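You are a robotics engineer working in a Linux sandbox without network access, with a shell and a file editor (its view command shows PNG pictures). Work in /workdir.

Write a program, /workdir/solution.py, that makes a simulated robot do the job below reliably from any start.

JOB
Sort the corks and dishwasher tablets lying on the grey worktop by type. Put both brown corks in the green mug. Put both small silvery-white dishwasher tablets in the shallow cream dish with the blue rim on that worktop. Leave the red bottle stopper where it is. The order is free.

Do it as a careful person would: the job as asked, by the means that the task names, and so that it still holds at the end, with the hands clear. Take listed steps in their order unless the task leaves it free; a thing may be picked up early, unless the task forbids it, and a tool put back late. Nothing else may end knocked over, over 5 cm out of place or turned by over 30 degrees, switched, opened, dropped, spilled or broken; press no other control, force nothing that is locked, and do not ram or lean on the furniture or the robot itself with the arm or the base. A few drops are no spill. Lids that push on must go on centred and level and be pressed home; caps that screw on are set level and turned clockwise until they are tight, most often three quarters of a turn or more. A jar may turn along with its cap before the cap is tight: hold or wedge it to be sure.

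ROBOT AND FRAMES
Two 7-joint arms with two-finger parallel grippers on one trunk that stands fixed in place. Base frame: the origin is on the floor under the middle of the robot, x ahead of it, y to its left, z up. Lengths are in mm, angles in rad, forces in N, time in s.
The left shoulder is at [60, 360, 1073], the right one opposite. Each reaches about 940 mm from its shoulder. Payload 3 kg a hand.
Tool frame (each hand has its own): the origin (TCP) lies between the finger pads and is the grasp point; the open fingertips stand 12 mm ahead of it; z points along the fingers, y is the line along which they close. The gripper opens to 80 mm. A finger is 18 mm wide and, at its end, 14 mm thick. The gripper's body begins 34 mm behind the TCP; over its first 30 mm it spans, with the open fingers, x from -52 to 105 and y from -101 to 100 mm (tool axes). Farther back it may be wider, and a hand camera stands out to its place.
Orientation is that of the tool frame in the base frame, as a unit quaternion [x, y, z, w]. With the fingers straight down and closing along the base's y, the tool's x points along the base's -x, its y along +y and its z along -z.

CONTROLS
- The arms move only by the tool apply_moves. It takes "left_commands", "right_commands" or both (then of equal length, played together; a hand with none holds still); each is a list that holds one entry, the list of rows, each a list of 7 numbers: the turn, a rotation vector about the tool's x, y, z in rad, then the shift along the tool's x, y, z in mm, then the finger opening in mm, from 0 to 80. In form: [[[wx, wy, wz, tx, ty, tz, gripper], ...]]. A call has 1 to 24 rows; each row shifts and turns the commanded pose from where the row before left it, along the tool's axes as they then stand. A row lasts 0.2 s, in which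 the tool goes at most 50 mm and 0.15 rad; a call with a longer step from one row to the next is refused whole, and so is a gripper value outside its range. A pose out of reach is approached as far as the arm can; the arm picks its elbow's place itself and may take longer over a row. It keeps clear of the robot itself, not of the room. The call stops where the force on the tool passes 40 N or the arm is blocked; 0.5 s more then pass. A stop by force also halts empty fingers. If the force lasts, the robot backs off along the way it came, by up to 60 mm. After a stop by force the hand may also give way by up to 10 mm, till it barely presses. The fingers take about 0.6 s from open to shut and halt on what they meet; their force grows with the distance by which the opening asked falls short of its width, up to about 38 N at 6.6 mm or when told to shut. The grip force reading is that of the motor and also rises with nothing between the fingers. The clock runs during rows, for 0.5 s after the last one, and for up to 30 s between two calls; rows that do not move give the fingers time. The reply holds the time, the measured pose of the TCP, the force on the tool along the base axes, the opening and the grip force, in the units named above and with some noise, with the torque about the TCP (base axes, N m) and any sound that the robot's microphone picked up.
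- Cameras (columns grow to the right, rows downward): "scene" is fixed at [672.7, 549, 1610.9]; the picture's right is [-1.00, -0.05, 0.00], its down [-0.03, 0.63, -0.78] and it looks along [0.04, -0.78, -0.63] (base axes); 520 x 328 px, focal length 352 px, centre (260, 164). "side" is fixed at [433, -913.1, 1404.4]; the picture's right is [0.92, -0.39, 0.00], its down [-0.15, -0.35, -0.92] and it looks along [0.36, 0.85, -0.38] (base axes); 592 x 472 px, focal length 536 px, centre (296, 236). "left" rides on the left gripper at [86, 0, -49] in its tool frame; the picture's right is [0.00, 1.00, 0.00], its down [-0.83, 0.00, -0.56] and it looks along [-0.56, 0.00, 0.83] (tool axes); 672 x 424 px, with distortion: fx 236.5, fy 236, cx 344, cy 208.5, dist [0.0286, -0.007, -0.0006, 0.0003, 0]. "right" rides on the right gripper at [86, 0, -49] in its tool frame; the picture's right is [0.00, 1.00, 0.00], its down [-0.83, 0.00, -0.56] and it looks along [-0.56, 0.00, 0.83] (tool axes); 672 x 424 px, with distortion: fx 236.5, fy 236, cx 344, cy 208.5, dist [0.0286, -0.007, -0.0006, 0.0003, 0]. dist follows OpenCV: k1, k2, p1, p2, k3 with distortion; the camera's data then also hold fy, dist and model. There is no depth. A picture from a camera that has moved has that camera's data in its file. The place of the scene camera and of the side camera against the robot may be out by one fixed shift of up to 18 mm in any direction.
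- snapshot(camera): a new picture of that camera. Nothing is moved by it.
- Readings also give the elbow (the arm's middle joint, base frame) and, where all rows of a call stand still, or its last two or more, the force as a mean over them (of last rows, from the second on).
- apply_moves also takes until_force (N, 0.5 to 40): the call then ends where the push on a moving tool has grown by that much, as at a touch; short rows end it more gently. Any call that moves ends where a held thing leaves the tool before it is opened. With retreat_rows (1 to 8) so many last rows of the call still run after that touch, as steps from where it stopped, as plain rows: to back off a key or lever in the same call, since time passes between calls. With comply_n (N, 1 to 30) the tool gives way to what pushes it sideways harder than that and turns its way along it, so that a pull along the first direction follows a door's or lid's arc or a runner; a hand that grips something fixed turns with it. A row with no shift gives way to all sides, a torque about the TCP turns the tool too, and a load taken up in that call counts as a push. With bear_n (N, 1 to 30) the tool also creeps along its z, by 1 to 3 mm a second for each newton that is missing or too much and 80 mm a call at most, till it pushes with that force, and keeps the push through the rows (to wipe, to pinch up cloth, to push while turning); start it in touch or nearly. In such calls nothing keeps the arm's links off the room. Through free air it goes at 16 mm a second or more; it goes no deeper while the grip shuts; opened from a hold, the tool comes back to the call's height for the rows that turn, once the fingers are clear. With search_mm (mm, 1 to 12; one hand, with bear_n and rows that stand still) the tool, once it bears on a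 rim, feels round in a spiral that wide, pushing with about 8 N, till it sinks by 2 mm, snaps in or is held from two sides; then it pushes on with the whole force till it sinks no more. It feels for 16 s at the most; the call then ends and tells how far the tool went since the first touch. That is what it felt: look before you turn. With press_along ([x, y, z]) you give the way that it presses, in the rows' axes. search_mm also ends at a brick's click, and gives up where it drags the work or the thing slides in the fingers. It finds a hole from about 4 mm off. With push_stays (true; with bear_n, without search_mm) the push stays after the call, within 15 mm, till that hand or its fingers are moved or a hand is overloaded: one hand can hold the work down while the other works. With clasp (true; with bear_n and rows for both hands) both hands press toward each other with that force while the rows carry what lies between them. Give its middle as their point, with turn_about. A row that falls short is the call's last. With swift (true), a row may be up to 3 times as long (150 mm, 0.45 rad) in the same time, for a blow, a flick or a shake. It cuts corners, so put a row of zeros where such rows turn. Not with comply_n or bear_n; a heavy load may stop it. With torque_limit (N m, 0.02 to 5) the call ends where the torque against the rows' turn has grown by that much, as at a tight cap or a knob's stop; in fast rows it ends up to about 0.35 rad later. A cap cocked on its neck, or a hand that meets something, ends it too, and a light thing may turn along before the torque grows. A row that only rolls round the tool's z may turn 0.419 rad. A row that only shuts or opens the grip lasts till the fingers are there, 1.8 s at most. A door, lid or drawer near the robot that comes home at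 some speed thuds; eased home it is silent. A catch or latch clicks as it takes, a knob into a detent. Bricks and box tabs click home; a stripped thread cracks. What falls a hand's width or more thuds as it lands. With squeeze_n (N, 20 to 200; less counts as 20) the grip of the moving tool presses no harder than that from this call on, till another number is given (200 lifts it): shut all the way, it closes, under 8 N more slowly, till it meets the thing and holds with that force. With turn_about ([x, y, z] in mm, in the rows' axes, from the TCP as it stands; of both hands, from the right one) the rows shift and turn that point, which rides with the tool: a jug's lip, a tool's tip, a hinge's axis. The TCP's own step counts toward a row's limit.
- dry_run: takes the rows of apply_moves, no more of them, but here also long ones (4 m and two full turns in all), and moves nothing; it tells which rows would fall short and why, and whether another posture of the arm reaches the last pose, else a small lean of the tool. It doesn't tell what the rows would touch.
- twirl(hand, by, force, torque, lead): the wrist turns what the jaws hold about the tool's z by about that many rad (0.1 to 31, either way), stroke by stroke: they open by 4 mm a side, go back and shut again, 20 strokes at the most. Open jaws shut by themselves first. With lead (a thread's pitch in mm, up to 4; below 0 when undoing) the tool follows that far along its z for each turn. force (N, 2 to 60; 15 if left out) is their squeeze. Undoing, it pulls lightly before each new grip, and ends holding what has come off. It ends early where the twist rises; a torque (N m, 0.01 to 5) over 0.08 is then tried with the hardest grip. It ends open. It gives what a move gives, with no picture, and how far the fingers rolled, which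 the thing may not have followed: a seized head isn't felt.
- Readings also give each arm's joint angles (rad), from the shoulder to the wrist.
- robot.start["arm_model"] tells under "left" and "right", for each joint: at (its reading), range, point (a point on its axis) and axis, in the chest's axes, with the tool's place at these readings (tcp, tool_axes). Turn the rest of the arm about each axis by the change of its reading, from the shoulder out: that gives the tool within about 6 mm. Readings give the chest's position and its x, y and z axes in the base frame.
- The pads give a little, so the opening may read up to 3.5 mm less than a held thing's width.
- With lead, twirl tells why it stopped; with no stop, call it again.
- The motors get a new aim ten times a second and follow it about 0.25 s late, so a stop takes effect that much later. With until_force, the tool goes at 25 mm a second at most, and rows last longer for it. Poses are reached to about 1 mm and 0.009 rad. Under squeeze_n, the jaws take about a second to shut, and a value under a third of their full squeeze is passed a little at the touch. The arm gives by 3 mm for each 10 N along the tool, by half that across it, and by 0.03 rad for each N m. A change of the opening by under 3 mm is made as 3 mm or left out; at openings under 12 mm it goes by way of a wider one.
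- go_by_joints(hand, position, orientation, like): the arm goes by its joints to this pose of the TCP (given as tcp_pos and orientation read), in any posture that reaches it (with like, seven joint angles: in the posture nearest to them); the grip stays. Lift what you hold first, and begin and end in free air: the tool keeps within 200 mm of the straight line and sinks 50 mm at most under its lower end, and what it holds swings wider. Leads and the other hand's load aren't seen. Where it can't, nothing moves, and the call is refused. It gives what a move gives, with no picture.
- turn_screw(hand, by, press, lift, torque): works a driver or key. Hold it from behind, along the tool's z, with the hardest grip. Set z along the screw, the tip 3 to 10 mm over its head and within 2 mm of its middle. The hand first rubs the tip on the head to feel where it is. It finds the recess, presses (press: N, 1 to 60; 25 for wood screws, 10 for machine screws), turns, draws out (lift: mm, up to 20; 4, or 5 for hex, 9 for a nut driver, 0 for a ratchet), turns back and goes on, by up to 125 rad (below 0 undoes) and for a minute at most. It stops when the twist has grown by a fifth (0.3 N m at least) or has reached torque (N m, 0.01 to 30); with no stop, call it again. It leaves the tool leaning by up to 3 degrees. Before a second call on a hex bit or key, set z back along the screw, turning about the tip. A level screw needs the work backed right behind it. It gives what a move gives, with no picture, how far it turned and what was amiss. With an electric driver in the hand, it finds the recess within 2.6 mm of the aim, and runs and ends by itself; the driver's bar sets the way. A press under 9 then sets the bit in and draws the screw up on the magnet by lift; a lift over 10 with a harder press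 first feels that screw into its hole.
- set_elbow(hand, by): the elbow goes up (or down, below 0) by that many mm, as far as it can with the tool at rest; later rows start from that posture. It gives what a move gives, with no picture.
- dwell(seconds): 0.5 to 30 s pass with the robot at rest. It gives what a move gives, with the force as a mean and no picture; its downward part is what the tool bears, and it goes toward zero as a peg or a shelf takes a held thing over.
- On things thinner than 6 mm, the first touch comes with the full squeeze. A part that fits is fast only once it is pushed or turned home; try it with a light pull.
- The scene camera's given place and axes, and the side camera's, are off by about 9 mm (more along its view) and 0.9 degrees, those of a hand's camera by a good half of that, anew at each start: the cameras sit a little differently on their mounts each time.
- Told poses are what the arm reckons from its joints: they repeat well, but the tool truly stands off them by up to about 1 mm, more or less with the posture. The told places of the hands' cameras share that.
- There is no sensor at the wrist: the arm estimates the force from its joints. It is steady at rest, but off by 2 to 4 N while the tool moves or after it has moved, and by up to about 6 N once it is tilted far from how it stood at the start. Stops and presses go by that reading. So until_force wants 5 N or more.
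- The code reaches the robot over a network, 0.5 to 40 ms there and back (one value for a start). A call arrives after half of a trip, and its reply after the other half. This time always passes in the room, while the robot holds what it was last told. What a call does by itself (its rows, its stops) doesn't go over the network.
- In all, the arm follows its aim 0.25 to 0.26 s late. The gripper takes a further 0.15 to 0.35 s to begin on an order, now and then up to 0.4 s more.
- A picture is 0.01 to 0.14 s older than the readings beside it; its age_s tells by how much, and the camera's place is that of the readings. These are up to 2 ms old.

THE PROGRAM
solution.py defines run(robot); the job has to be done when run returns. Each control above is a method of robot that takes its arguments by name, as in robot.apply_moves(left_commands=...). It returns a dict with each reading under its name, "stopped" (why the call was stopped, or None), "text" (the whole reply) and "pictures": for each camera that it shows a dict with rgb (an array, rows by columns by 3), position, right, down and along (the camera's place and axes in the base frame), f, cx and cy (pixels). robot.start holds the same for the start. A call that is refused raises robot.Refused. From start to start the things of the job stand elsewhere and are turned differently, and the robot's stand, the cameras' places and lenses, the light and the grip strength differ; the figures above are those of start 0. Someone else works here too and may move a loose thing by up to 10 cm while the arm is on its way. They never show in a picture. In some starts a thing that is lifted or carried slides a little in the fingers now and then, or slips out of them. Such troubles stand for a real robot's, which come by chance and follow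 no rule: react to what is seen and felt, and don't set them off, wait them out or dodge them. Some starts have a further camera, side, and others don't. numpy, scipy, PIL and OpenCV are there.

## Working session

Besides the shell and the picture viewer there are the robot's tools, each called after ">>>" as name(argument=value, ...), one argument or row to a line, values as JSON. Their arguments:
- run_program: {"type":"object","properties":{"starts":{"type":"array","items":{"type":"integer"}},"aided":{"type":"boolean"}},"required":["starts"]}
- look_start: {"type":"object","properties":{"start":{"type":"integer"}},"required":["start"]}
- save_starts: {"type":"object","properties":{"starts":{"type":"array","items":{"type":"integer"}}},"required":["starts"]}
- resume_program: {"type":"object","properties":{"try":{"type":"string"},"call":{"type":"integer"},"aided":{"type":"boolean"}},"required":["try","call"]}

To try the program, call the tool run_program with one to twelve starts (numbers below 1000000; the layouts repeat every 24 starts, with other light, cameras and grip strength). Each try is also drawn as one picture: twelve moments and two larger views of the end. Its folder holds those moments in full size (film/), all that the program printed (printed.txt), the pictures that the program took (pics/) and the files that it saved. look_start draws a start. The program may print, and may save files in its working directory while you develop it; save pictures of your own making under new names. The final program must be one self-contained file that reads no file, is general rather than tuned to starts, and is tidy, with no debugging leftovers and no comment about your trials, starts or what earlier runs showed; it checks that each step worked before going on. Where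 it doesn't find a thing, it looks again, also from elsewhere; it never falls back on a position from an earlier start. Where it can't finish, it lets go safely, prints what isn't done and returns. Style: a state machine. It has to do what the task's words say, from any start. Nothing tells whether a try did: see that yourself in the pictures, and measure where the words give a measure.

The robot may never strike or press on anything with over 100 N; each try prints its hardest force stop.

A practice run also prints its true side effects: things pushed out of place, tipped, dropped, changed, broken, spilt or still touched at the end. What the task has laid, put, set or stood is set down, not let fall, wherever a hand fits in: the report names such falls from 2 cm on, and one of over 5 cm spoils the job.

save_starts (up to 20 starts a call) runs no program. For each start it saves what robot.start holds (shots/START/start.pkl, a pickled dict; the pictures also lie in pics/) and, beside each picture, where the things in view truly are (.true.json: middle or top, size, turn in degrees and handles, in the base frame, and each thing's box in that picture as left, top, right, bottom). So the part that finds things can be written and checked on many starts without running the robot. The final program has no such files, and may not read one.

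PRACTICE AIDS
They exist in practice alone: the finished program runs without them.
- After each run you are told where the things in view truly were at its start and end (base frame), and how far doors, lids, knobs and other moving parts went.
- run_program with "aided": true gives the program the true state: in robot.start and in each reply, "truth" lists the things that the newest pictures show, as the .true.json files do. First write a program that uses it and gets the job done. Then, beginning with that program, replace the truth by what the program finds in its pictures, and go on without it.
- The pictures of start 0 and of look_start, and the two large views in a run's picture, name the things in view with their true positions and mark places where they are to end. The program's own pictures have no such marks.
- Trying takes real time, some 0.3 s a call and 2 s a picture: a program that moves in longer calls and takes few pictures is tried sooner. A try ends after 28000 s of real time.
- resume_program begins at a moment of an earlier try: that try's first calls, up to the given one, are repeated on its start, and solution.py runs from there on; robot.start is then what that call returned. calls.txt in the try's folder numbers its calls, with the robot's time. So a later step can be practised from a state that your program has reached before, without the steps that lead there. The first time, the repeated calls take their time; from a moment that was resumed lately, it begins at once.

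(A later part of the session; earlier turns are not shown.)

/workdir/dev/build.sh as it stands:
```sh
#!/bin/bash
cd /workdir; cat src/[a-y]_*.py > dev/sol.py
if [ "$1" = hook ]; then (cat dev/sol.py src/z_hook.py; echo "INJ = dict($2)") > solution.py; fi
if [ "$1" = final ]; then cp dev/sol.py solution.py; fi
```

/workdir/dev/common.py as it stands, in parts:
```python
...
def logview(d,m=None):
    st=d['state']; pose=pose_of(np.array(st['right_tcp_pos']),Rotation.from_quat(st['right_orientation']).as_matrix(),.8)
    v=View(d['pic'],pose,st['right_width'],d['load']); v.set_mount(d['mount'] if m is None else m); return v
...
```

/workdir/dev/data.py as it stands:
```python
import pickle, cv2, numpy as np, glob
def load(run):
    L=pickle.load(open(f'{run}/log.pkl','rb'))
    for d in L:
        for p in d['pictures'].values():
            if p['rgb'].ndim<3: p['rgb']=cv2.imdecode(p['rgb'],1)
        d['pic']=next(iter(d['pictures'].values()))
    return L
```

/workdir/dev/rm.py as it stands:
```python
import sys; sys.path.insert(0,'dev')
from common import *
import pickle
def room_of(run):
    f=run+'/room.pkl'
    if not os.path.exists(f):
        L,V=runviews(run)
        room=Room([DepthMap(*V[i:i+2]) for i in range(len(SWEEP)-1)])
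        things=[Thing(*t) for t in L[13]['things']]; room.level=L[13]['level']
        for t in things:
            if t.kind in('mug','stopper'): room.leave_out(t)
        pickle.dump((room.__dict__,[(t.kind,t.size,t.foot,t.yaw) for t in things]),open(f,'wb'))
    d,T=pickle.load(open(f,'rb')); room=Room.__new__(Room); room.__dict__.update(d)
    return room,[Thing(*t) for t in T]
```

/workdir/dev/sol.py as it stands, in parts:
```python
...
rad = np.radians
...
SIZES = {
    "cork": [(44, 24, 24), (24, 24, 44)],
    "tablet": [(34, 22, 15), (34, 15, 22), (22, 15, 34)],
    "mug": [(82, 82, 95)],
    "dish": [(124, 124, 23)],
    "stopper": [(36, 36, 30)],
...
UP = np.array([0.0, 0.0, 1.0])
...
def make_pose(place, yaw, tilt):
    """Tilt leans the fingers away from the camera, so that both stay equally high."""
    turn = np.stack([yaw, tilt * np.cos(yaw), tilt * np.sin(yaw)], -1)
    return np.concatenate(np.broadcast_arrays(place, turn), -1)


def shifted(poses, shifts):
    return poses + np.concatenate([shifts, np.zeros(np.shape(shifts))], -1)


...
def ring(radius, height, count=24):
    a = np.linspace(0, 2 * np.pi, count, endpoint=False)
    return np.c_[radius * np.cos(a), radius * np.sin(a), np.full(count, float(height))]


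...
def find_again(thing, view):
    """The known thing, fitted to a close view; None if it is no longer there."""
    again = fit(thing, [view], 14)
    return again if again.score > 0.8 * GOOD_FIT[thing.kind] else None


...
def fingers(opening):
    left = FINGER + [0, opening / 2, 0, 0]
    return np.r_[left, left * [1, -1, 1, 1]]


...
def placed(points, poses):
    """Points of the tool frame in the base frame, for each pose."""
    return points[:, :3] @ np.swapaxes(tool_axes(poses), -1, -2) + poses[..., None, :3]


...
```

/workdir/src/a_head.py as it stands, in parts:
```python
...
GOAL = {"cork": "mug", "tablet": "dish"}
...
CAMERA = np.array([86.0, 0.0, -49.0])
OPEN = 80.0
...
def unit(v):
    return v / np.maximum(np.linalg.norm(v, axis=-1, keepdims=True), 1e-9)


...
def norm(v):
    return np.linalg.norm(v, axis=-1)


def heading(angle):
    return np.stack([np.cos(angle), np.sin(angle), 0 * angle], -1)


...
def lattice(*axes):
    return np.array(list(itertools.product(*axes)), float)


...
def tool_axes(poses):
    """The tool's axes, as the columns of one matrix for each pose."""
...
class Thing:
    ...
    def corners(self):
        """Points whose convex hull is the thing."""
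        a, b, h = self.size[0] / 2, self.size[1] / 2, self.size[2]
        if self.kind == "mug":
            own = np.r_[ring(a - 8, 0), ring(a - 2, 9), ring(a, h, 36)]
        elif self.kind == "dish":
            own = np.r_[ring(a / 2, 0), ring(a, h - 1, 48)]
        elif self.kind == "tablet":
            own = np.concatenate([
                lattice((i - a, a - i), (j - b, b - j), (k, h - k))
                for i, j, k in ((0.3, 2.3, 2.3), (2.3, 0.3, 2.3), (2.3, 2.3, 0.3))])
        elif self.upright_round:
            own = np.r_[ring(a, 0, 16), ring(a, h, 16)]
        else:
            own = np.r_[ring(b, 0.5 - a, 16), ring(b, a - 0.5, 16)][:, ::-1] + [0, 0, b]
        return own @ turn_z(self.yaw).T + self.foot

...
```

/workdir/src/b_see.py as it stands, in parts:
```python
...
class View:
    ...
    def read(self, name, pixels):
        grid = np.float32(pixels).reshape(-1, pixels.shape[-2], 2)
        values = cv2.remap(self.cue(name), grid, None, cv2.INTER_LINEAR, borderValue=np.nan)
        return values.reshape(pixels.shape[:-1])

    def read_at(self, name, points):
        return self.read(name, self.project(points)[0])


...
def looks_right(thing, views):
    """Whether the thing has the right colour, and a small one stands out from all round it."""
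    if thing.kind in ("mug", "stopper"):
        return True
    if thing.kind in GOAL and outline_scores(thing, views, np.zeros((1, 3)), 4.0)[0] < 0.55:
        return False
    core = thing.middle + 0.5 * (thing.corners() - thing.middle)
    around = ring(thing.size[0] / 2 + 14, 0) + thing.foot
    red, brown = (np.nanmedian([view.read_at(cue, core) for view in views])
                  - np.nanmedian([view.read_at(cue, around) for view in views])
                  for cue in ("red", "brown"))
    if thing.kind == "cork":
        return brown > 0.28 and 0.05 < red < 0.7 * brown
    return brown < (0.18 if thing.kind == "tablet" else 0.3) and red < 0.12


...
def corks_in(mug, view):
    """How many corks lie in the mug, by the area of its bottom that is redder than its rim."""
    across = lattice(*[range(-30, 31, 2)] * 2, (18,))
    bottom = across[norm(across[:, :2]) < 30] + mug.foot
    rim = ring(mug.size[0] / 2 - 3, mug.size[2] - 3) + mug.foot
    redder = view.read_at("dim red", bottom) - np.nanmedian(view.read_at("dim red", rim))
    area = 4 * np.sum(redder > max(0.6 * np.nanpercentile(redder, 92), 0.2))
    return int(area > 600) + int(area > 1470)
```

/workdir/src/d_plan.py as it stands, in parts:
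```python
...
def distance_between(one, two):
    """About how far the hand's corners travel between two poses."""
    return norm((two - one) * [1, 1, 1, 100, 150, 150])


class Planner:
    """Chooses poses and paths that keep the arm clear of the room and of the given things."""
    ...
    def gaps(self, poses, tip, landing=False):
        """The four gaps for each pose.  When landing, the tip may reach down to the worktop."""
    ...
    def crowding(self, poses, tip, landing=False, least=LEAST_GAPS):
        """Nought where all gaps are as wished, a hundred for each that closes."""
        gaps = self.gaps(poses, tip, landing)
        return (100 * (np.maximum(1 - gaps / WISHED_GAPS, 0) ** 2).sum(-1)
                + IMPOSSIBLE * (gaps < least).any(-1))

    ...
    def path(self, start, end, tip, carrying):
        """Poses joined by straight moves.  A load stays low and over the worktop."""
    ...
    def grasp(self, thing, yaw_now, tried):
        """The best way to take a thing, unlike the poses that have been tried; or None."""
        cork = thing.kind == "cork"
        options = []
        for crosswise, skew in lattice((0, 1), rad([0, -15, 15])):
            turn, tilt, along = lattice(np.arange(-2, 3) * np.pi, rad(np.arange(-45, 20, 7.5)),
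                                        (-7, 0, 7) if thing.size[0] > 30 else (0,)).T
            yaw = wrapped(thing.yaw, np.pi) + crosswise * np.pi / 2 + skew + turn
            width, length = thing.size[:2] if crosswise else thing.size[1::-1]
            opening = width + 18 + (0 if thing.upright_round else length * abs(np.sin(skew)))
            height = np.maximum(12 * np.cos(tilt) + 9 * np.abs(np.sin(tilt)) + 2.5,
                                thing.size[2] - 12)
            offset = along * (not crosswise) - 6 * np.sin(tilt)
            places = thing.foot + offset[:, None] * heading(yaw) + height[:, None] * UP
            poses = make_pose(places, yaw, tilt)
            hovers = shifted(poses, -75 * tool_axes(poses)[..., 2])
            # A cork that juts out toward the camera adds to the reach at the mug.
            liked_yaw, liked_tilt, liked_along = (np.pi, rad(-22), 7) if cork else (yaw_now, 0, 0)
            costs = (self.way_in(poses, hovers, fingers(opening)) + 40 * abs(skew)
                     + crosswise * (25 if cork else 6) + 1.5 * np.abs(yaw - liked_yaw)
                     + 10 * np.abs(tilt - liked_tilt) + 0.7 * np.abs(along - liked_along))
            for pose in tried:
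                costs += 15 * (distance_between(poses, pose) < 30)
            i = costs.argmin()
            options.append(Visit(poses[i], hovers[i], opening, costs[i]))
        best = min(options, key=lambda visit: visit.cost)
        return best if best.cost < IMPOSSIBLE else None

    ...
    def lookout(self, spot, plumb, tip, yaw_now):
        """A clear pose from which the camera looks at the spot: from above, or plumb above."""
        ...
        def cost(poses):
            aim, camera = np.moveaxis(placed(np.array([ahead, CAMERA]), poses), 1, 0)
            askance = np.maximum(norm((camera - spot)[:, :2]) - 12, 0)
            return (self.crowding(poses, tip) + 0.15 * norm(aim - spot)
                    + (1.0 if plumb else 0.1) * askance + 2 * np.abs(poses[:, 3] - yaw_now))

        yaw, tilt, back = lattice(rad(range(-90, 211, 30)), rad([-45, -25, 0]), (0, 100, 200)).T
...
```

```bash
cd /workdir; cp -r src src_v2; python - <<'E'
import re
def sub(f,a,b):
    s=open(f).read(); assert s.count(a)==1,(f,a,s.count(a)); open(f,'w').write(s.replace(a,b))
sub('src/a_head.py','''                lattice((i - a, a - i), (j - b, b - j), (k, h - k))
''','''                lattice(np.linspace(i - a, a - i, 4), np.linspace(j - b, b - j, 3), (k, h - k))
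''')
sub('src/a_head.py','''        """Points whose convex hull is the thing."""''','''        """Points on the thing's edges; their convex hull is the thing."""''')
sub('src/a_head.py','''def heading(angle):''','''def known_median(values):
    """The median of those values that are not NaN; NaN if there are none."""
    known = np.extract(np.isfinite(values), values)
    return np.median(known) if known.size else np.nan


def heading(angle):''')
sub('src/b_see.py','''    red, brown = (np.nanmedian([view.read_at(cue, core) for view in views])
                  - np.nanmedian([view.read_at(cue, around) for view in views])''','''    red, brown = (known_median([view.read_at(cue, core) for view in views])
                  - known_median([view.read_at(cue, around) for view in views])''')
sub('src/b_see.py','''    redder = view.read_at("dim red", bottom) - np.nanmedian(view.read_at("dim red", rim))
    area = 4 * np.sum(redder > max(0.6 * np.nanpercentile(redder, 92), 0.2))''','''    redder = view.read_at("dim red", bottom) - known_median(view.read_at("dim red", rim))
    redder = np.nan_to_num(redder)
    area = 4 * np.sum(redder > max(0.6 * np.percentile(redder, 92), 0.2))''')
sub('src/d_plan.py','''costs += 15 * (distance_between(poses, pose) < 30)''','''costs += 45 * (distance_between(poses, pose) < 45)''')
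sub('src/d_plan.py','''            askance = np.maximum(norm((camera - spot)[:, :2]) - 12, 0)
            return (self.crowding(poses, tip) + 0.15 * norm(aim - spot)
''','''            askance = np.maximum(norm((camera - spot)[:, :2]) - 12, 0)
            astray = np.maximum(norm(unit(aim - camera) - unit(spot - camera)) - 0.3, 0)
            return (self.crowding(poses, tip) + 0.15 * norm(aim - spot) + 300 * astray
''')
E
bash dev/build.sh none
cat > dev/t10.py <<'E'
import sys; sys.path.insert(0,'dev')
from rm import *
for run in sys.argv[1:]:
    room,things=room_of(run); things=[t for t in things if t.kind not in GOAL]; mug=[t for t in things if t.kind=='mug'][0]; dish=[t for t in things if t.kind=='dish'][0]
    P=Planner(room,things+[Thing("zone", np.add(mug.size, [200,200,0]), mug.foot)]); print(run)
    for spot,pl in [(mug.foot,1),(mug.foot,1),(mug.foot,1),(dish.foot,1)]+[(s,0) for s in lattice(room.edge+np.array([300]),(-350,-100),(room.level,))]:
        p=P.lookout(spot,pl,fingers(OPEN),2.5); cam=placed(CAMERA[None],p)[0]
        ax=tool_axes(p)@np.array([-0.47,0,0.88])
        print('  ',spot.round(),'cam',(cam-spot).round(),np.degrees(p[3:]).round(),'astray %.2f'%norm(ax-unit(spot-cam)),P.gaps(p[None],fingers(OPEN))[0].round())
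E
python dev/t10.py runs/013_start112 runs/013_start109 runs/013_start110 runs/013_start113 runs/012_start105 runs/011_start102
```

```text
runs/013_start112
   [ 944. -404.  896.] cam [  6. -28. 217.] [147.  21.  -5.] astray 0.04 [24. 14. 96. 18.]
   [ 944. -404.  896.] cam [  6. -23. 194.] [147.  14.   6.] astray 0.29 [26. 14. 86.  9.]
   [ 944. -404.  896.] cam [  8. -27. 217.] [148.  20.  -5.] astray 0.05 [24. 14. 98. 19.]
   [728.  20. 891.] cam [-10.  -2. 219.] [143.  25. -16.] astray 0.00 [91. 14. 89. 21.]
   [ 853. -350.  891.] cam [ -8.   6. 220.] [182.  30.  -1.] astray 0.00 [35. 14. 89.  5.]
   [ 853. -100.  891.] cam [-10.   0. 218.] [177.  31.  -2.] astray 0.00 [35. 14. 88.  9.]
runs/013_start109
   [ 948. -353.  894.] cam [ 10.   5. 209.] [176.  26.  -6.] astray 0.04 [19. 14. 84. 14.]
   [ 948. -353.  894.] cam [-12.  -0. 213.] [171.  30.  -5.] astray 0.03 [19. 14. 87. 10.]
   [ 948. -353.  894.] cam [  7. -23. 198.] [150.  16.   8.] astray 0.29 [27. 14. 84. 12.]
   [711.  93. 891.] cam [ -6.   5. 220.] [142.  24. -18.] astray 0.00 [104.  14.  91.  27.]
   [ 853. -350.  890.] cam [-14.  -4. 219.] [154.  29. -11.] astray 0.00 [34. 14. 87.  8.]
   [ 853. -100.  890.] cam [-29.  36. 214.] [170.  35. -14.] astray 0.00 [34. 14. 73. 13.]
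runs/013_start110
   [ 945. -356.  895.] cam [ 10.   2. 217.] [174.  26.  -5.] astray 0.03 [16. 14. 91. 14.]
   [ 945. -356.  895.] cam [  8.   4. 217.] [175.  25.  -5.] astray 0.02 [16. 14. 92. 14.]
   [ 945. -356.  895.] cam [-11.  -6. 209.] [168.  31.  -7.] astray 0.04 [17. 13. 81.  9.]
   [691.  75. 892.] cam [  6.  -8. 219.] [145.  22. -14.] astray 0.00 [113.  14.  93.  24.]
   [ 856. -350.  893.] cam [-25.  -5. 218.] [154.  32. -11.] astray 0.00 [35. 14. 82.  5.]
   [ 856. -100.  893.] cam [-30.  32. 216.] [165.  35. -16.] astray 0.00 [34. 14. 76. 14.]
runs/013_start113
   [ 947. -355.  896.] cam [  9. -19. 204.] [149.  16.   7.] astray 0.30 [27. 14. 92.  9.]
   [ 947. -355.  896.] cam [  9. -24. 218.] [152.  20.  -5.] astray 0.05 [25. 14. 99. 19.]
   [ 947. -355.  896.] cam [ 12. -22. 218.] [152.  20.  -4.] astray 0.07 [ 25.  14. 100.  16.]
   [682.  70. 892.] cam [  8.  -1. 220.] [144.  20. -16.] astray 0.00 [113.  14.  94.  25.]
   [ 855. -350.  892.] cam [-26.  -4. 218.] [154.  32. -11.] astray 0.00 [35. 14. 82.  6.]
   [ 855. -100.  892.] cam [-30.  33. 215.] [167.  35. -15.] astray 0.00 [35. 14. 75. 14.]
runs/012_start105
   [ 996. -353.  893.] cam [-10.  -7. 207.] [165.  28.  -7.] astray 0.05 [16. 13. 81. 13.]
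   [ 996. -353.  893.] cam [-12.   1. 211.] [170.  31.  -6.] astray 0.02 [16. 14. 83. 13.]
   [ 996. -353.  893.] cam [-12.   1. 210.] [170.  29.  -5.] astray 0.03 [16. 14. 84. 15.]
   [747.  80. 891.] cam [  7.  -4. 220.] [144.  21. -16.] astray 0.00 [103.  14.  95.  14.]
   [ 903. -350.  890.] cam [-20.  -6. 219.] [155.  30. -10.] astray 0.01 [33. 14. 86.  8.]
   [ 903. -100.  890.] cam [-26.  36. 214.] [164.  34. -17.] astray 0.01 [35. 14. 74. 17.]
runs/011_start102
   [ 946. -403.  896.] cam [  8. -25. 200.] [146.  20.   9.] astray 0.29 [27. 14. 83. 19.]
   [ 946. -403.  896.] cam [  7. -25. 212.] [146.  19.   8.] astray 0.29 [27. 14. 98. 14.]
   [ 946. -403.  896.] cam [  2. -33. 213.] [145.  22.  -6.] astray 0.02 [26. 14. 92. 18.]
   [700.   7. 891.] cam [ -0.   4. 219.] [143.  23. -18.] astray 0.00 [93. 14. 91. 22.]
   [ 855. -350.  891.] cam [ -5.   2. 219.] [183.  29.   1.] astray 0.00 [36. 14. 90.  6.]
   [ 855. -100.  891.] cam [-17.   3. 219.] [178.  33.  -2.] astray 0.00 [35. 14. 87.  8.]
```

```bash
cd /workdir; bash dev/build.sh hook "hover=0.25, shift=0.3, goal=0.3, drop=0.012, most=2"; python -m pyflakes dev/sol.py 2>&1 | head; awk 'length>100{print FILENAME": "FNR}' dev/sol.py; python -c "import ast;ast.parse(open('solution.py').read())"
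```

```text
python3.13: No module named pyflakes
```

>>> run_program(
  starts=[115,116,117,118,119,120],
  aided=true,
)

```text
start 115: the program ran to its end; ended at 225 s after 117 calls; force stops 0; side effects: dishwasher detergent tablet was let fall 4 cm into its place; dishwasher detergent tablet was let fall 4 cm into its place; picture: runs/016_start115/film.png
truly, at the start (base frame, mm): cork middle [638.0, -150.0, 902.0], turned -90.0 degrees; mug middle [956.0, -373.0, 942.0], turned -70.0 degrees; cork middle [728.0, -330.0, 902.0], turned -90.0 degrees; dishwasher detergent tablet middle [715.0, -26.0, 897.0], turned 163.0 degrees; dishwasher tablet dish middle [709.0, 91.0, 902.0], turned 153.0 degrees; dishwasher detergent tablet middle [657.0, -229.0, 897.0], turned -98.0 degrees; bottle stopper middle [909.0, -248.0, 909.0], turned -96.0 degrees; tea towel middle [796.0, -507.0, 1126.0], its own corners [[759.0, -553.0, 891.0], [701.0, -553.0, 951.0], [793.0, -503.0, 1495.0], [761.0, -441.0, 1111.0]], 8% lying open; kitchen roll middle [850.0, -165.0, 1002.0], turned -90.0 degrees
truly, at the end (base frame, mm): cork middle [940.0, -350.0, 912.0], turned -160.0 degrees; mug middle [956.0, -373.0, 942.0], turned -70.0 degrees; cork middle [969.0, -354.0, 922.0], turned -92.0 degrees; dishwasher detergent tablet middle [708.0, 105.0, 901.0], turned 154.0 degrees; dishwasher tablet dish middle [709.0, 91.0, 902.0], turned 153.0 degrees; dishwasher detergent tablet middle [703.0, 78.0, 901.0], turned 145.0 degrees; bottle stopper middle [909.0, -248.0, 909.0], turned -95.0 degrees; tea towel middle [796.0, -507.0, 1126.0], its own corners [[759.0, -553.0, 891.0], [701.0, -553.0, 951.0], [793.0, -503.0, 1495.0], [761.0, -441.0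, 1111.0]], 8% lying open; kitchen roll middle [850.0, -165.0, 1002.0], turned -90.0 degrees
truly, parts that move: lamp button slides from 0 (shut) to 4 (open) mm: -0 at the start, -0 to -0 on the way, -0 at the end; cutlery drawer slides from 0 (shut) to 359 (open) mm: 0 at the start, 0 to 0 on the way, 0 at the end; utensil drawer slides from 0 (shut) to 359 (open) mm: 0 at the start, 0 to 0 on the way, 0 at the end; oven temperature dial turns from 0 (shut) to 260 (open) degrees: 0 at the start, 0 to 0 on the way, 0 at the end
The tablet slipped out of the fingers.
The cork slipped out of the fingers.
The tablet slipped out of the fingers.
The tablet slipped out of the fingers.
SUR ch ap gr ca re !drop[689  96 948] REC ch ch !cork[-43 -75] ap ch ap gr !mug[-89  -6] ca ca !drop[ 928 -350 1034] REC ch ch ap gr ca !drop[714  20 949] REC ch ch ap gr !dish[  5 -24] ca ca re !drop[690  64 949] REC ch ch ap gr ca re ch ch re ch re

start 116: the program ran to its end; ended at 214 s after 113 calls; force stops 0; side effects: dishwasher detergent tablet was let fall 3 cm into its place; picture: runs/016_start116/film.png
truly, at the start (base frame, mm): cork middle [638.0, -150.0, 902.0], turned -90.0 degrees; mug middle [956.0, -373.0, 942.0], turned -70.0 degrees; cork middle [728.0, -330.0, 902.0], turned -90.0 degrees; dishwasher detergent tablet middle [660.0, -78.0, 897.0], turned 138.0 degrees; dishwasher tablet dish middle [735.0, 86.0, 902.0], turned 31.0 degrees; dishwasher detergent tablet middle [723.0, -189.0, 897.0], turned -117.0 degrees; bottle stopper middle [925.0, -250.0, 909.0], turned -90.0 degrees; tea towel middle [796.0, -507.0, 1126.0], its own corners [[759.0, -553.0, 891.0], [701.0, -553.0, 951.0], [793.0, -503.0, 1495.0], [761.0, -441.0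, 1111.0]], 8% lying open; kitchen roll middle [850.0, -165.0, 1002.0], turned -90.0 degrees
truly, at the end (base frame, mm): cork middle [957.0, -346.0, 912.0], turned -90.0 degrees; mug middle [956.0, -373.0, 942.0], turned -70.0 degrees; cork middle [952.0, -370.0, 912.0], turned -89.0 degrees; dishwasher detergent tablet middle [716.0, 93.0, 901.0], turned 158.0 degrees; dishwasher tablet dish middle [735.0, 86.0, 902.0], turned 31.0 degrees; dishwasher detergent tablet middle [750.0, 84.0, 901.0], turned 161.0 degrees; bottle stopper middle [925.0, -250.0, 909.0], turned -90.0 degrees; tea towel middle [796.0, -507.0, 1126.0], its own corners [[759.0, -553.0, 891.0], [701.0, -553.0, 951.0], [793.0, -503.0, 1495.0], [761.0, -441.0, 1111.0]], 8% lying open; kitchen roll middle [850.0, -165.0, 1002.0], turned -90.0 degrees
truly, parts that move: lamp button slides from 0 (shut) to 4 (open) mm: -0 at the start, -0 to -0 on the way, -0 at the end; cutlery drawer slides from 0 (shut) to 359 (open) mm: 0 at the start, 0 to 0 on the way, 0 at the end; utensil drawer slides from 0 (shut) to 359 (open) mm: 0 at the start, 0 to 0 on the way, 0 at the end; oven temperature dial turns from 0 (shut) to 260 (open) degrees: 0 at the start, 0 to 0 on the way, 0 at the end
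The tablet slipped out of the fingers.
The cork slipped out of the fingers.
The tablet slipped out of the fingers.
SUR ch ap gr ca re !drop[717  92 948] REC ch ch !cork[ 5 65] ap ch ap gr !drop[ 619 -149  949] REC ch !cork[-49  33] ap ch ap gr ca re ch ch ap gr ca re ch ch ap gr ca re !drop[749  75 945] REC ch ch re ch re

start 117: the program ran to its end; ended at 250 s after 129 calls; force stops 0; side effects: none; picture: runs/016_start117/film.png
truly, at the start (base frame, mm): cork middle [638.0, -150.0, 902.0], turned -90.0 degrees; mug middle [956.0, -373.0, 942.0], turned -70.0 degrees; cork middle [728.0, -330.0, 902.0], turned -90.0 degrees; dishwasher detergent tablet middle [680.0, -57.0, 897.0], turned 120.0 degrees; dishwasher tablet dish middle [720.0, 64.0, 902.0], turned 49.0 degrees; dishwasher detergent tablet middle [735.0, -286.0, 897.0], turned 7.0 degrees; bottle stopper middle [925.0, -250.0, 909.0], turned -90.0 degrees; tea towel middle [796.0, -507.0, 1126.0], its own corners [[759.0, -553.0, 891.0], [701.0, -553.0, 951.0], [793.0, -503.0, 1495.0], [761.0, -441.0, 1111.0]], 8% lying open; kitchen roll middle [850.0, -165.0, 1002.0], turned -90.0 degrees
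truly, at the end (base frame, mm): cork middle [954.0, -367.0, 912.0], turned -96.0 degrees; mug middle [956.0, -373.0, 942.0], turned -70.0 degrees; cork middle [956.0, -341.0, 912.0], turned -103.0 degrees; dishwasher detergent tablet middle [734.0, 49.0, 903.0], turned 134.0 degrees; dishwasher tablet dish middle [720.0, 64.0, 902.0], turned 49.0 degrees; dishwasher detergent tablet middle [708.0, 74.0, 901.0], turned 48.0 degrees; bottle stopper middle [925.0, -250.0, 909.0], turned -90.0 degrees; tea towel middle [796.0, -507.0, 1126.0], its own corners [[759.0, -553.0, 891.0], [701.0, -553.0, 951.0], [793.0, -503.0, 1495.0], [761.0, -441.0, 1111.0]], 8% lying open; kitchen roll middle [850.0, -165.0, 1002.0], turned -90.0 degrees
truly, parts that move: lamp button slides from 0 (shut) to 4 (open) mm: -0 at the start, -0 to -0 on the way, -0 at the end; cutlery drawer slides from 0 (shut) to 359 (open) mm: 0 at the start, 0 to 0 on the way, 0 at the end; utensil drawer slides from 0 (shut) to 359 (open) mm: 0 at the start, 0 to 0 on the way, 0 at the end; oven temperature dial turns from 0 (shut) to 260 (open) degrees: 0 at the start, 0 to 0 on the way, 0 at the end
The tablet slipped out of the fingers.
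The cork slipped out of the fingers.
The cork slipped out of the fingers.
SUR ch !cork[75 24] ap ch ap gr !drop[680 -56 948] REC ch ap gr ca re ch ch ap gr ca re ch ch ap gr ca re ch ch ap gr !mug[-24 -38] ca !drop[ 708 -320  964] REC ch ap gr ca ca re !drop[ 940 -349 1029] REC ch ch re ch re

start 118: the program ran to its end; ended at 328 s after 170 calls; force stops 0; side effects: none; picture: runs/016_start118/film.png
truly, at the start (base frame, mm): cork middle [638.0, -150.0, 902.0], turned -90.0 degrees; mug middle [956.0, -373.0, 942.0], turned -70.0 degrees; cork middle [728.0, -330.0, 902.0], turned -90.0 degrees; dishwasher detergent tablet middle [675.0, -89.0, 897.0], turned 45.0 degrees; dishwasher tablet dish middle [695.0, 52.0, 902.0], turned 67.0 degrees; dishwasher detergent tablet middle [661.0, -306.0, 897.0], turned 150.0 degrees; bottle stopper middle [925.0, -250.0, 909.0], turned -90.0 degrees; tea towel middle [796.0, -507.0, 1126.0], its own corners [[759.0, -553.0, 891.0], [701.0, -553.0, 951.0], [793.0, -503.0, 1495.0], [761.0, -441.0, 1111.0]], 8% lying open; battery table lamp middle [909.0, 75.0, 1036.0], turned -90.0 degrees
truly, at the end (base frame, mm): cork middle [958.0, -351.0, 912.0], turned -127.0 degrees; mug middle [956.0, -373.0, 942.0], turned -70.0 degrees; cork middle [776.0, -430.0, 902.0], turned 22.0 degrees; dishwasher detergent tablet middle [678.0, 61.0, 901.0], turned -26.0 degrees; dishwasher tablet dish middle [695.0, 52.0, 902.0], turned 67.0 degrees; dishwasher detergent tablet middle [712.0, 45.0, 901.0], turned 155.0 degrees; bottle stopper middle [925.0, -250.0, 909.0], turned -90.0 degrees; tea towel middle [796.0, -507.0, 1126.0], its own corners [[759.0, -553.0, 891.0], [701.0, -553.0, 951.0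], [793.0, -503.0, 1495.0], [761.0, -441.0, 1111.0]], 8% lying open; kitchen roll middle [850.0, -165.0, 1002.0], turned -90.0 degrees
truly, parts that move: lamp button slides from 0 (shut) to 4 (open) mm: -0 at the start, -0 to -0 on the way, -0 at the end; cutlery drawer slides from 0 (shut) to 359 (open) mm: 0 at the start, 0 to 0 on the way, 0 at the end; utensil drawer slides from 0 (shut) to 359 (open) mm: 0 at the start, 0 to 0 on the way, 0 at the end
The cork slipped out of the fingers.
The cork slipped out of the fingers.
Not done: 1 cork(s) not seen in the mug.
SUR ch ap gr ca re ch ch ap gr ca !drop[ 920 -344 1031] REC ch ch !tablet[-19  16] ap ch ap gr ca re ch ch !cork[ 57 -10] ap ch ap gr ca !drop[ 871 -339 1034] REC ch ch SEA ch SEA ch SEA ch SEA ch SEA ch SEA ch SUR ch SEA ch SEA ch SEA ch SEA ch SEA ch SEA ch re ch re

start 119: the program ran to its end; ended at 209 s after 111 calls; force stops 0; side effects: dishwasher detergent tablet was let fall 4 cm into its place; picture: runs/016_start119/film.png
truly, at the start (base frame, mm): cork middle [638.0, -150.0, 902.0], turned -90.0 degrees; mug middle [956.0, -373.0, 942.0], turned -70.0 degrees; cork middle [728.0, -330.0, 902.0], turned -90.0 degrees; dishwasher detergent tablet middle [762.0, -38.0, 897.0], turned -99.0 degrees; dishwasher tablet dish middle [683.0, 78.0, 902.0], turned 0.0 degrees; dishwasher detergent tablet middle [695.0, -193.0, 897.0], turned -63.0 degrees; bottle stopper middle [925.0, -250.0, 909.0], turned -90.0 degrees; tea towel middle [796.0, -507.0, 1126.0], its own corners [[759.0, -553.0, 891.0], [701.0, -553.0, 951.0], [793.0, -503.0, 1495.0], [761.0, -441.0, 1111.0]], 8% lying open
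truly, at the end (base frame, mm): cork middle [961.0, -352.0, 912.0], turned -115.0 degrees; mug middle [956.0, -373.0, 942.0], turned -70.0 degrees; cork middle [951.0, -373.0, 921.0], turned -78.0 degrees; dishwasher detergent tablet middle [689.0, 68.0, 901.0], turned -141.0 degrees; dishwasher tablet dish middle [683.0, 78.0, 902.0], turned 0.0 degrees; dishwasher detergent tablet middle [673.0, 94.0, 901.0], turned -60.0 degrees; bottle stopper middle [925.0, -250.0, 909.0], turned -90.0 degrees; tea towel middle [796.0, -507.0, 1126.0], its own corners [[759.0, -553.0, 891.0], [701.0, -553.0, 951.0], [793.0, -503.0, 1495.0], [761.0, -441.0, 1111.0]], 8% lying open; kitchen roll middle [850.0, -165.0, 1002.0], turned -90.0 degrees
truly, parts that move: lamp button slides from 0 (shut) to 4 (open) mm: -0 at the start, -0 to -0 on the way, -0 at the end; cutlery drawer slides from 0 (shut) to 359 (open) mm: 0 at the start, 0 to 0 on the way, 0 at the end; utensil drawer slides from 0 (shut) to 359 (open) mm: 0 at the start, 0 to 0 on the way, 0 at the end; oven temperature dial turns from 0 (shut) to 260 (open) degrees: 0 at the start, 0 to 0 on the way, 0 at the end
The tablet slipped out of the fingers.
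SUR ch !cork[-41 -27] ap ch ap gr !mug[-74 -58] ca ca SEA ca re ch ch ap gr ca re ch ch ap gr ca re ch ch !tablet[-46  25] ap ch ap gr ca re !drop[690  67 947] REC ch ch re ch re

start 120: the program ran to its end; ended at 325 s after 180 calls; force stops 0; side effects: dishwasher detergent tablet was let fall 3 cm into its place; picture: runs/016_start120/film.png
truly, at the start (base frame, mm): cork middle [638.0, -150.0, 902.0], turned -90.0 degrees; mug middle [956.0, -373.0, 942.0], turned -70.0 degrees; cork middle [728.0, -330.0, 902.0], turned -90.0 degrees; dishwasher detergent tablet middle [749.0, -114.0, 897.0], turned -126.0 degrees; dishwasher tablet dish middle [690.0, 61.0, 902.0], turned -113.0 degrees; dishwasher detergent tablet middle [736.0, -212.0, 897.0], turned -109.0 degrees; bottle stopper middle [906.0, -252.0, 909.0], turned 100.0 degrees; tea towel middle [796.0, -507.0, 1126.0], its own corners [[759.0, -553.0, 891.0], [701.0, -553.0, 951.0], [793.0, -503.0, 1495.0], [761.0, -441.0, 1111.0]], 8% lying open; battery table lamp middle [909.0, 75.0, 1036.0], turned -90.0 degrees
truly, at the end (base frame, mm): cork middle [960.0, -358.0, 912.0], turned -89.0 degrees; mug middle [956.0, -373.0, 942.0], turned -70.0 degrees; cork middle [962.0, -357.0, 935.0], turned -92.0 degrees; dishwasher detergent tablet middle [674.0, 52.0, 901.0], turned -42.0 degrees; dishwasher tablet dish middle [690.0, 61.0, 902.0], turned -113.0 degrees; dishwasher detergent tablet middle [708.0, 52.0, 901.0], turned -119.0 degrees; bottle stopper middle [906.0, -252.0, 909.0], turned 100.0 degrees; tea towel middle [796.0, -507.0, 1126.0], its own corners [[759.0, -553.0, 891.0], [701.0, -553.0, 951.0], [793.0, -503.0, 1495.0], [761.0, -441.0, 1111.0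]], 8% lying open; kitchen roll middle [850.0, -165.0, 1002.0], turned -90.0 degrees
truly, parts that move: lamp button slides from 0 (shut) to 4 (open) mm: -0 at the start, -0 to -0 on the way, -0 at the end; cutlery drawer slides from 0 (shut) to 359 (open) mm: 0 at the start, 0 to 0 on the way, 0 at the end; utensil drawer slides from 0 (shut) to 359 (open) mm: 0 at the start, 0 to 0 on the way, 0 at the end
The tablet slipped out of the fingers.
The tablet slipped out of the fingers.
Not done: 1 cork(s) not seen in the mug.
SUR ch ap gr ca re ch ch ap gr !mug[-23 -35] ca ca re ch ch ap gr ca re ch ch ap gr ca !drop[697  16 946] REC ch ch ap gr ca re !drop[684  66 946] REC ch ch SEA ch SEA ch SEA ch SEA ch SEA ch SEA ch SUR ch SEA ch SEA ch SEA ch SEA ch SEA ch SEA ch re ch re
```

```bash
cd /workdir; python dev/mugs.py runs/016_start1{15,16,17,18,19,20} 2>&1 | tail -30; grep -n "^  -> " runs/016_start118/trace.txt | grep -n "cork\[ *7[67]" | cut -c1-330 | head -8
```

```text
runs/016_start115 21 1 1192 [[941.0, -349.0, 912.0], [728.0, -330.0, 902.0]]
runs/016_start115 33 2 1792 [[940.0, -350.0, 912.0], [969.0, -354.0, 922.0]]
runs/016_start116 23 1 1240 [[959.0, -349.0, 912.0], [728.0, -330.0, 902.0]]
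runs/016_start116 26 2 1820 [[957.0, -346.0, 912.0], [952.0, -370.0, 912.0]]
runs/016_start117 18 1 1280 [[955.0, -363.0, 912.0], [728.0, -330.0, 902.0]]
runs/016_start117 32 2 1924 [[954.0, -367.0, 912.0], [956.0, -341.0, 912.0]]
runs/016_start118 18 0 316 [[958.0, -351.0, 912.0], [728.0, -330.0, 902.0]]
runs/016_start118 19 1 1096 [[958.0, -351.0, 912.0], [728.0, -330.0, 902.0]]
runs/016_start118 28 0 464 [[958.0, -351.0, 912.0], [776.0, -430.0, 902.0]]
runs/016_start118 29 1 1288 [[958.0, -351.0, 912.0], [776.0, -430.0, 902.0]]
runs/016_start119 18 1 1224 [[961.0, -352.0, 912.0], [728.0, -330.0, 902.0]]
runs/016_start119 21 2 1736 [[961.0, -352.0, 912.0], [951.0, -373.0, 921.0]]
runs/016_start120 15 1 1100 [[961.0, -356.0, 912.0], [728.0, -330.0, 902.0]]
runs/016_start120 19 1 1440 [[960.0, -358.0, 912.0], [962.0, -357.0, 935.0]]
runs/016_start120 20 1 1396 [[960.0, -358.0, 912.0], [962.0, -357.0, 935.0]]
29:165:  -> CHOOSE cpu 3.3 {'cork': 1, 'tablet': 2} mug[ 945.4 -355.4  895.5]/0/h95/0.76 stopper[ 917.9 -252.2  897. ]/0/h30/0.47 dish[692.9  52.8 891.4]/0/h23/0.85 tablet[712.1  44.1 890.9]/-25/h15/0.92 tablet[677.   60.6 890.9]/-25/h15/0.91 cork[ 776.6 -429.6  890.9]/-68/h24/0.59  
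31:171:  -> CHOOSE cpu 0.5 {'cork': 1, 'tablet': 2} mug[ 945.4 -355.4  895.5]/0/h95/0.76 stopper[ 917.9 -252.2  897. ]/0/h30/0.47 dish[692.9  52.8 891.4]/0/h23/0.85 tablet[712.1  44.1 890.9]/-25/h15/0.92 tablet[677.   60.6 890.9]/-25/h15/0.91 cork[ 776.6 -429.6  890.9]/-68/h24/0.59  
33:179:  -> CHOOSE cpu 3.2 {'cork': 1, 'tablet': 2} mug[ 945.4 -355.4  895.5]/0/h95/0.76 stopper[ 917.9 -252.2  897. ]/0/h30/0.47 dish[692.9  52.8 891.4]/0/h23/0.85 tablet[712.1  44.1 890.9]/-25/h15/0.92 tablet[677.   60.6 890.9]/-25/h15/0.91 cork[ 776.6 -429.6  890.9]/-68/h24/0.59  
35:185:  -> CHOOSE cpu 0.5 {'cork': 1, 'tablet': 2} mug[ 945.4 -355.4  895.5]/0/h95/0.76 stopper[ 917.9 -252.2  897. ]/0/h30/0.47 dish[692.9  52.8 891.4]/0/h23/0.85 cork[ 776.6 -429.6  890.9]/-68/h24/0.59 tablet[712.1  46.4 890.9]/-27/h15/0.91 tablet[676.8  62.9 890.9]/-26/h15/0.89  
37:191:  -> CHOOSE cpu 0.4 {'cork': 1, 'tablet': 2} mug[ 945.4 -355.4  895.5]/0/h95/0.76 stopper[ 917.9 -252.2  897. ]/0/h30/0.47 dish[692.9  52.8 891.4]/0/h23/0.85 cork[ 776.6 -429.6  890.9]/-68/h24/0.59 tablet[712.1  46.4 890.9]/-27/h15/0.91 tablet[676.8  62.9 890.9]/-26/h15/0.89  
39:197:  -> CHOOSE cpu 0.5 {'cork': 1, 'tablet': 2} mug[ 945.4 -355.4  895.5]/0/h95/0.76 stopper[ 917.9 -252.2  897. ]/0/h30/0.47 dish[692.9  52.8 891.4]/0/h23/0.85 cork[ 776.6 -429.6  890.9]/-68/h24/0.59 tablet[711.9  43.  890.9]/-25/h15/0.91 tablet[677.   59.4 890.9]/-25/h15/0.91  
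41:229:  -> CHOOSE cpu 11.6 {'cork': 1, 'tablet': 2} cork[ 773.4 -431.   889.8]/-68/h24/0.60 tablet[711.1  43.1 894.3]/-25/h15/0.78 mug[ 946.7 -355.6  893.4]/0/h95/0.76 dish[694.8  51.  889.1]/0/h23/0.70 stopper[ 918.  -252.2  896. ]/0/h30/0.47  level 889.1 edge 558 mount [-2.2 -5.1  4.1 -0.  -1.   0.2]
43:235:  -> CHOOSE cpu 0.5 {'cork': 1, 'tablet': 2} cork[ 773.4 -431.   889.8]/-68/h24/0.60 tablet[711.1  43.1 894.3]/-25/h15/0.78 mug[ 946.7 -355.6  893.4]/0/h95/0.76 dish[694.8  51.  889.1]/0/h23/0.70 stopper[ 918.  -252.2  896. ]/0/h30/0.47  
```

View /workdir/out/m.png

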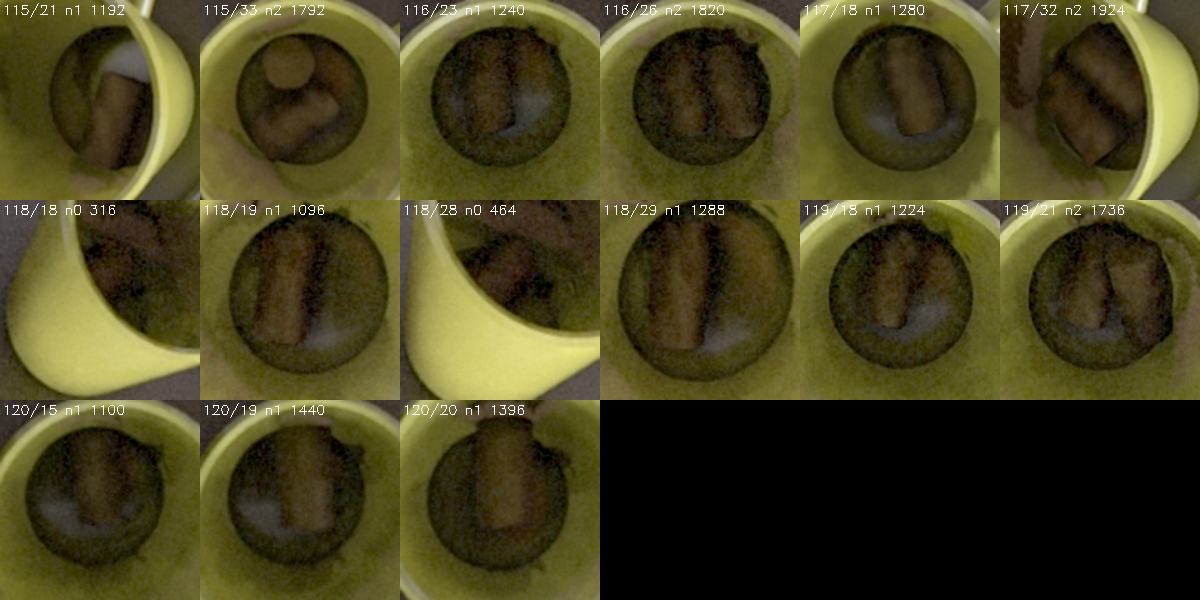

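```bash
cd /workdir; cat > dev/t11.py <<'E'
import sys; sys.path.insert(0,'dev')
from rm import *
import sol
room,things=room_of('runs/016_start118'); things=[t for t in things if t.kind not in GOAL]
c=Thing('cork',SIZES['cork'][0],np.array([776.6,-429.6,890.9]),rad(-68))
P=Planner(room,things)
for yaw in (-83,-68,-53,97,112,127,22,202):
    out=[]
    for tilt in (-52,-45,-37,-30,-15,0,15):
        t=rad(tilt); h=max(12*np.cos(t)+9*abs(np.sin(t))+2.5,12); best=None
        for al in (-14,-7,0,7,14):
            p=make_pose(c.foot+(al-6*np.sin(t))*heading(rad(yaw))+h*UP,rad(yaw),t)
            hv=shifted(p,-75*tool_axes(p)[:,2]); g=P.gaps(np.linspace(p,hv,5),fingers(42),True).min(0)
            if best is None or g.min()>best.min(): best=g
        out.append(str(np.int32(best[[0,2,3]])))
    print(yaw,*out)
E
python dev/t11.py
cat > dev/t12.py <<'E'
import sys,glob; sys.path.insert(0,'dev')
from common import *
res={0:[],1:[],2:[]}
for run in sorted(glob.glob('runs/0*_start*')):
    if not os.path.exists(run+'/log.pkl') or int(run[5:8])<8 or int(run[5:8]) in (14,15): continue
    try: L=load(run)
    except Exception as e: continue
    k=0; last=None
    for i,d in enumerate(L):
        if d.get('tag')!='check': continue
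        v=logview(d,L[-1]['mount']); mug=[Thing(*t) for t in d['things'] if t[0]=='mug'][0]
        if norm(v.place[:2]-mug.foot[:2])>60: continue
        m=find_again(mug,v)
        if not m: continue
        if d.get('truth'): n=sum(t['name']=='cork' and norm(np.array(t['centre'][:2])-m.foot[:2])<36 for t in d['truth'])
        else:
            k+= last!=i-1; n=k
        last=i
        across = lattice(*[range(-30, 31, 2)] * 2, (18,))
        bottom = across[norm(across[:, :2]) < 30] + m.foot
        rim = ring(m.size[0] / 2 - 3, m.size[2] - 3) + m.foot
        redder = np.nan_to_num(v.read_at("dim red", bottom) - known_median(v.read_at("dim red", rim)))
        res[n].append(int(4 * np.sum(redder > max(0.6 * np.percentile(redder, 92), 0.2))))
for n in res: print(n,sorted(res[n]))
E
python dev/t12.py
```

```text
-83 [-58 -10   3] [-58  -1  13] [-58   8  26] [-48  16  27] [-48  27  22] [-21  27  19] [-6  4 13]
-68 [-58 -10 -47] [-58  -1 -30] [-58   8 -10] [-58  16   6] [-48  27  24] [-23  27  19] [-6  4 15]
-53 [-57 -10 -93] [-58  -1 -71] [-58   8 -45] [-58  16 -21] [-48  27  27] [-26  27  19] [-5  4 12]
97 [ -5 -10  24] [-10  -1  22] [-20   8  21] [-22  16  19] [-22  27  18] [-22  27  19] [-48   4  23]
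112 [ -9 -10  18] [-9 -1 17] [-19   8  15] [-22  16  14] [-22  27  15] [-23  27  19] [-48   4  26]
127 [ -7 -10  12] [-7 -1 11] [-15   8  10] [-19  16  10] [-18  27  13] [-26  27  19] [-48   4  17]
22 [ -17  -10 -138] [  -8   -1 -111] [ -6   8 -79] [-14  16 -49] [-26  27  12] [-27  27  20] [-27   4  10]
202 [ -16  -10 -237] [ -19   -1 -210] [ -16    8 -157] [ -22   16 -105] [-33  27 -46] [-26  27 -27] [-16   4 -23]
0 [0, 164, 168]
1 [988, 1052, 1088, 1096, 1100, 1100, 1104, 1112, 1124, 1124, 1152, 1156, 1156, 1164, 1164, 1176, 1184, 1192, 1204, 1212, 1212, 1212, 1216, 1224, 1224, 1232, 1232, 1236, 1240, 1256, 1268, 1276, 1280, 1288, 1304, 1316, 1320, 1332, 1352, 1368, 1376, 1392]
2 [908, 1000, 1396, 1440, 1556, 1556, 1600, 1656, 1732, 1736, 1748, 1748, 1788, 1792, 1820, 1820, 1824, 1856, 1880, 1884, 1896, 1908, 1924, 1924, 1924, 1932, 1948, 1948, 1960, 1988, 2004, 2004, 2068, 2076, 2096, 2108, 2132]
```

```bash
cd /workdir; sed -i 's/^for n in res: print.*//; s/^        res\[n\].append(\(.*\))$/        res.setdefault(run[5:].replace("start",""),[]).append((n,\1))/' dev/t12.py; cat >> dev/t12.py <<'E'
for r,v in res.items():
    if v: print(r,' '.join(f'{n}:{a}' for n,a in v), end=' | ')
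E
python dev/t12.py
```

```text
008_1 1:1316 2:1824 | 008_10 1:1164 2:1600 | 008_2 1:988 2:1656 | 008_3 1:1124 2:1988 | 008_6 1:1152 2:1556 | 008_9 1:1088 2:1880 | 009_29 1:1156 2:2108 | 009_31 1:1104 2:1924 | 009_32 1:1212 2:1788 | 009_35 1:1100 2:2004 | 009_37 1:1204 2:1896 | 009_41 1:1112 2:1924 | 010_120019 1:1256 2:1884 | 010_12014 1:1184 2:1732 | 010_240020 1:1392 2:2132 | 010_24015 1:1352 2:2096 | 010_2404 1:1164 2:1748 | 010_360021 1:1376 2:2068 | 010_480022 1:1212 2:1556 | 010_48016 1:1232 2:2004 | 010_720023 1:1332 2:1932 | 010_7212 1:1268 2:1856 | 010_96018 1:1276 2:1748 | 011_101 1:1236 2:1960 | 011_102 1:1176 2:908 | 011_103 1:1224 2:1820 | 011_104 1:1212 2:1948 | 012_106 1:1156 | 012_107 2:2076 | 012_108 2:1924 | 013_109 1:1304 1:1368 | 013_110 1:1232 1:1124 | 013_111 0:168 0:0 1:1216 | 013_112 0:164 1:1052 2:1000 | 013_113 1:1320 2:1948 | 013_114 2:1908 | 016_115 1:1192 2:1792 | 016_116 1:1240 2:1820 | 016_117 1:1280 | 016_118 1:1096 1:1288 | 016_119 1:1224 2:1736 | 016_120 1:1100 2:1440 2:1396 | 
```

```bash
cd /workdir; python dev/mugs.py runs/011_start102 runs/010_start480022 runs/010_start240020 runs/008_start6 runs/008_start10 2>&1 | tail; cat runs/011_start102/printed.txt | cut -c1-300
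```

```text
runs/011_start102 23 1 832 [[864.0, -315.0, 909.0], [961.0, -407.0, 912.0]]
runs/011_start102 32 1 908 [[956.0, -405.0, 935.0], [961.0, -407.0, 912.0]]
runs/010_start480022 18 1 1212 []
runs/010_start480022 24 2 1556 []
runs/010_start240020 18 1 1392 []
runs/010_start240020 21 2 2132 []
runs/008_start6 16 1 1152 [[638.0, -200.0, 902.0], [960.0, -407.0, 912.0]]
runs/008_start6 20 2 1556 [[960.0, -401.0, 934.0], [959.0, -408.0, 912.0]]
runs/008_start10 16 1 1164 [[959.0, -349.0, 912.0], [728.0, -330.0, 902.0]]
runs/008_start10 22 2 1600 [[957.0, -347.0, 912.0], [957.0, -366.0, 927.0]]
The cork slipped out of the fingers.
The cork slipped out of the fingers.
The cork slipped out of the fingers.
SUR ch ap gr !drop[ 611 -199  979] REC ch ap gr ca re ch ch ap gr !drop[ 617 -199  980] REC ch ap gr ca !drop[ 895 -383 1031] REC ch ch ap gr ca re ch ch ap gr ca re ch ch ap gr ca re ch ch re ch re
```

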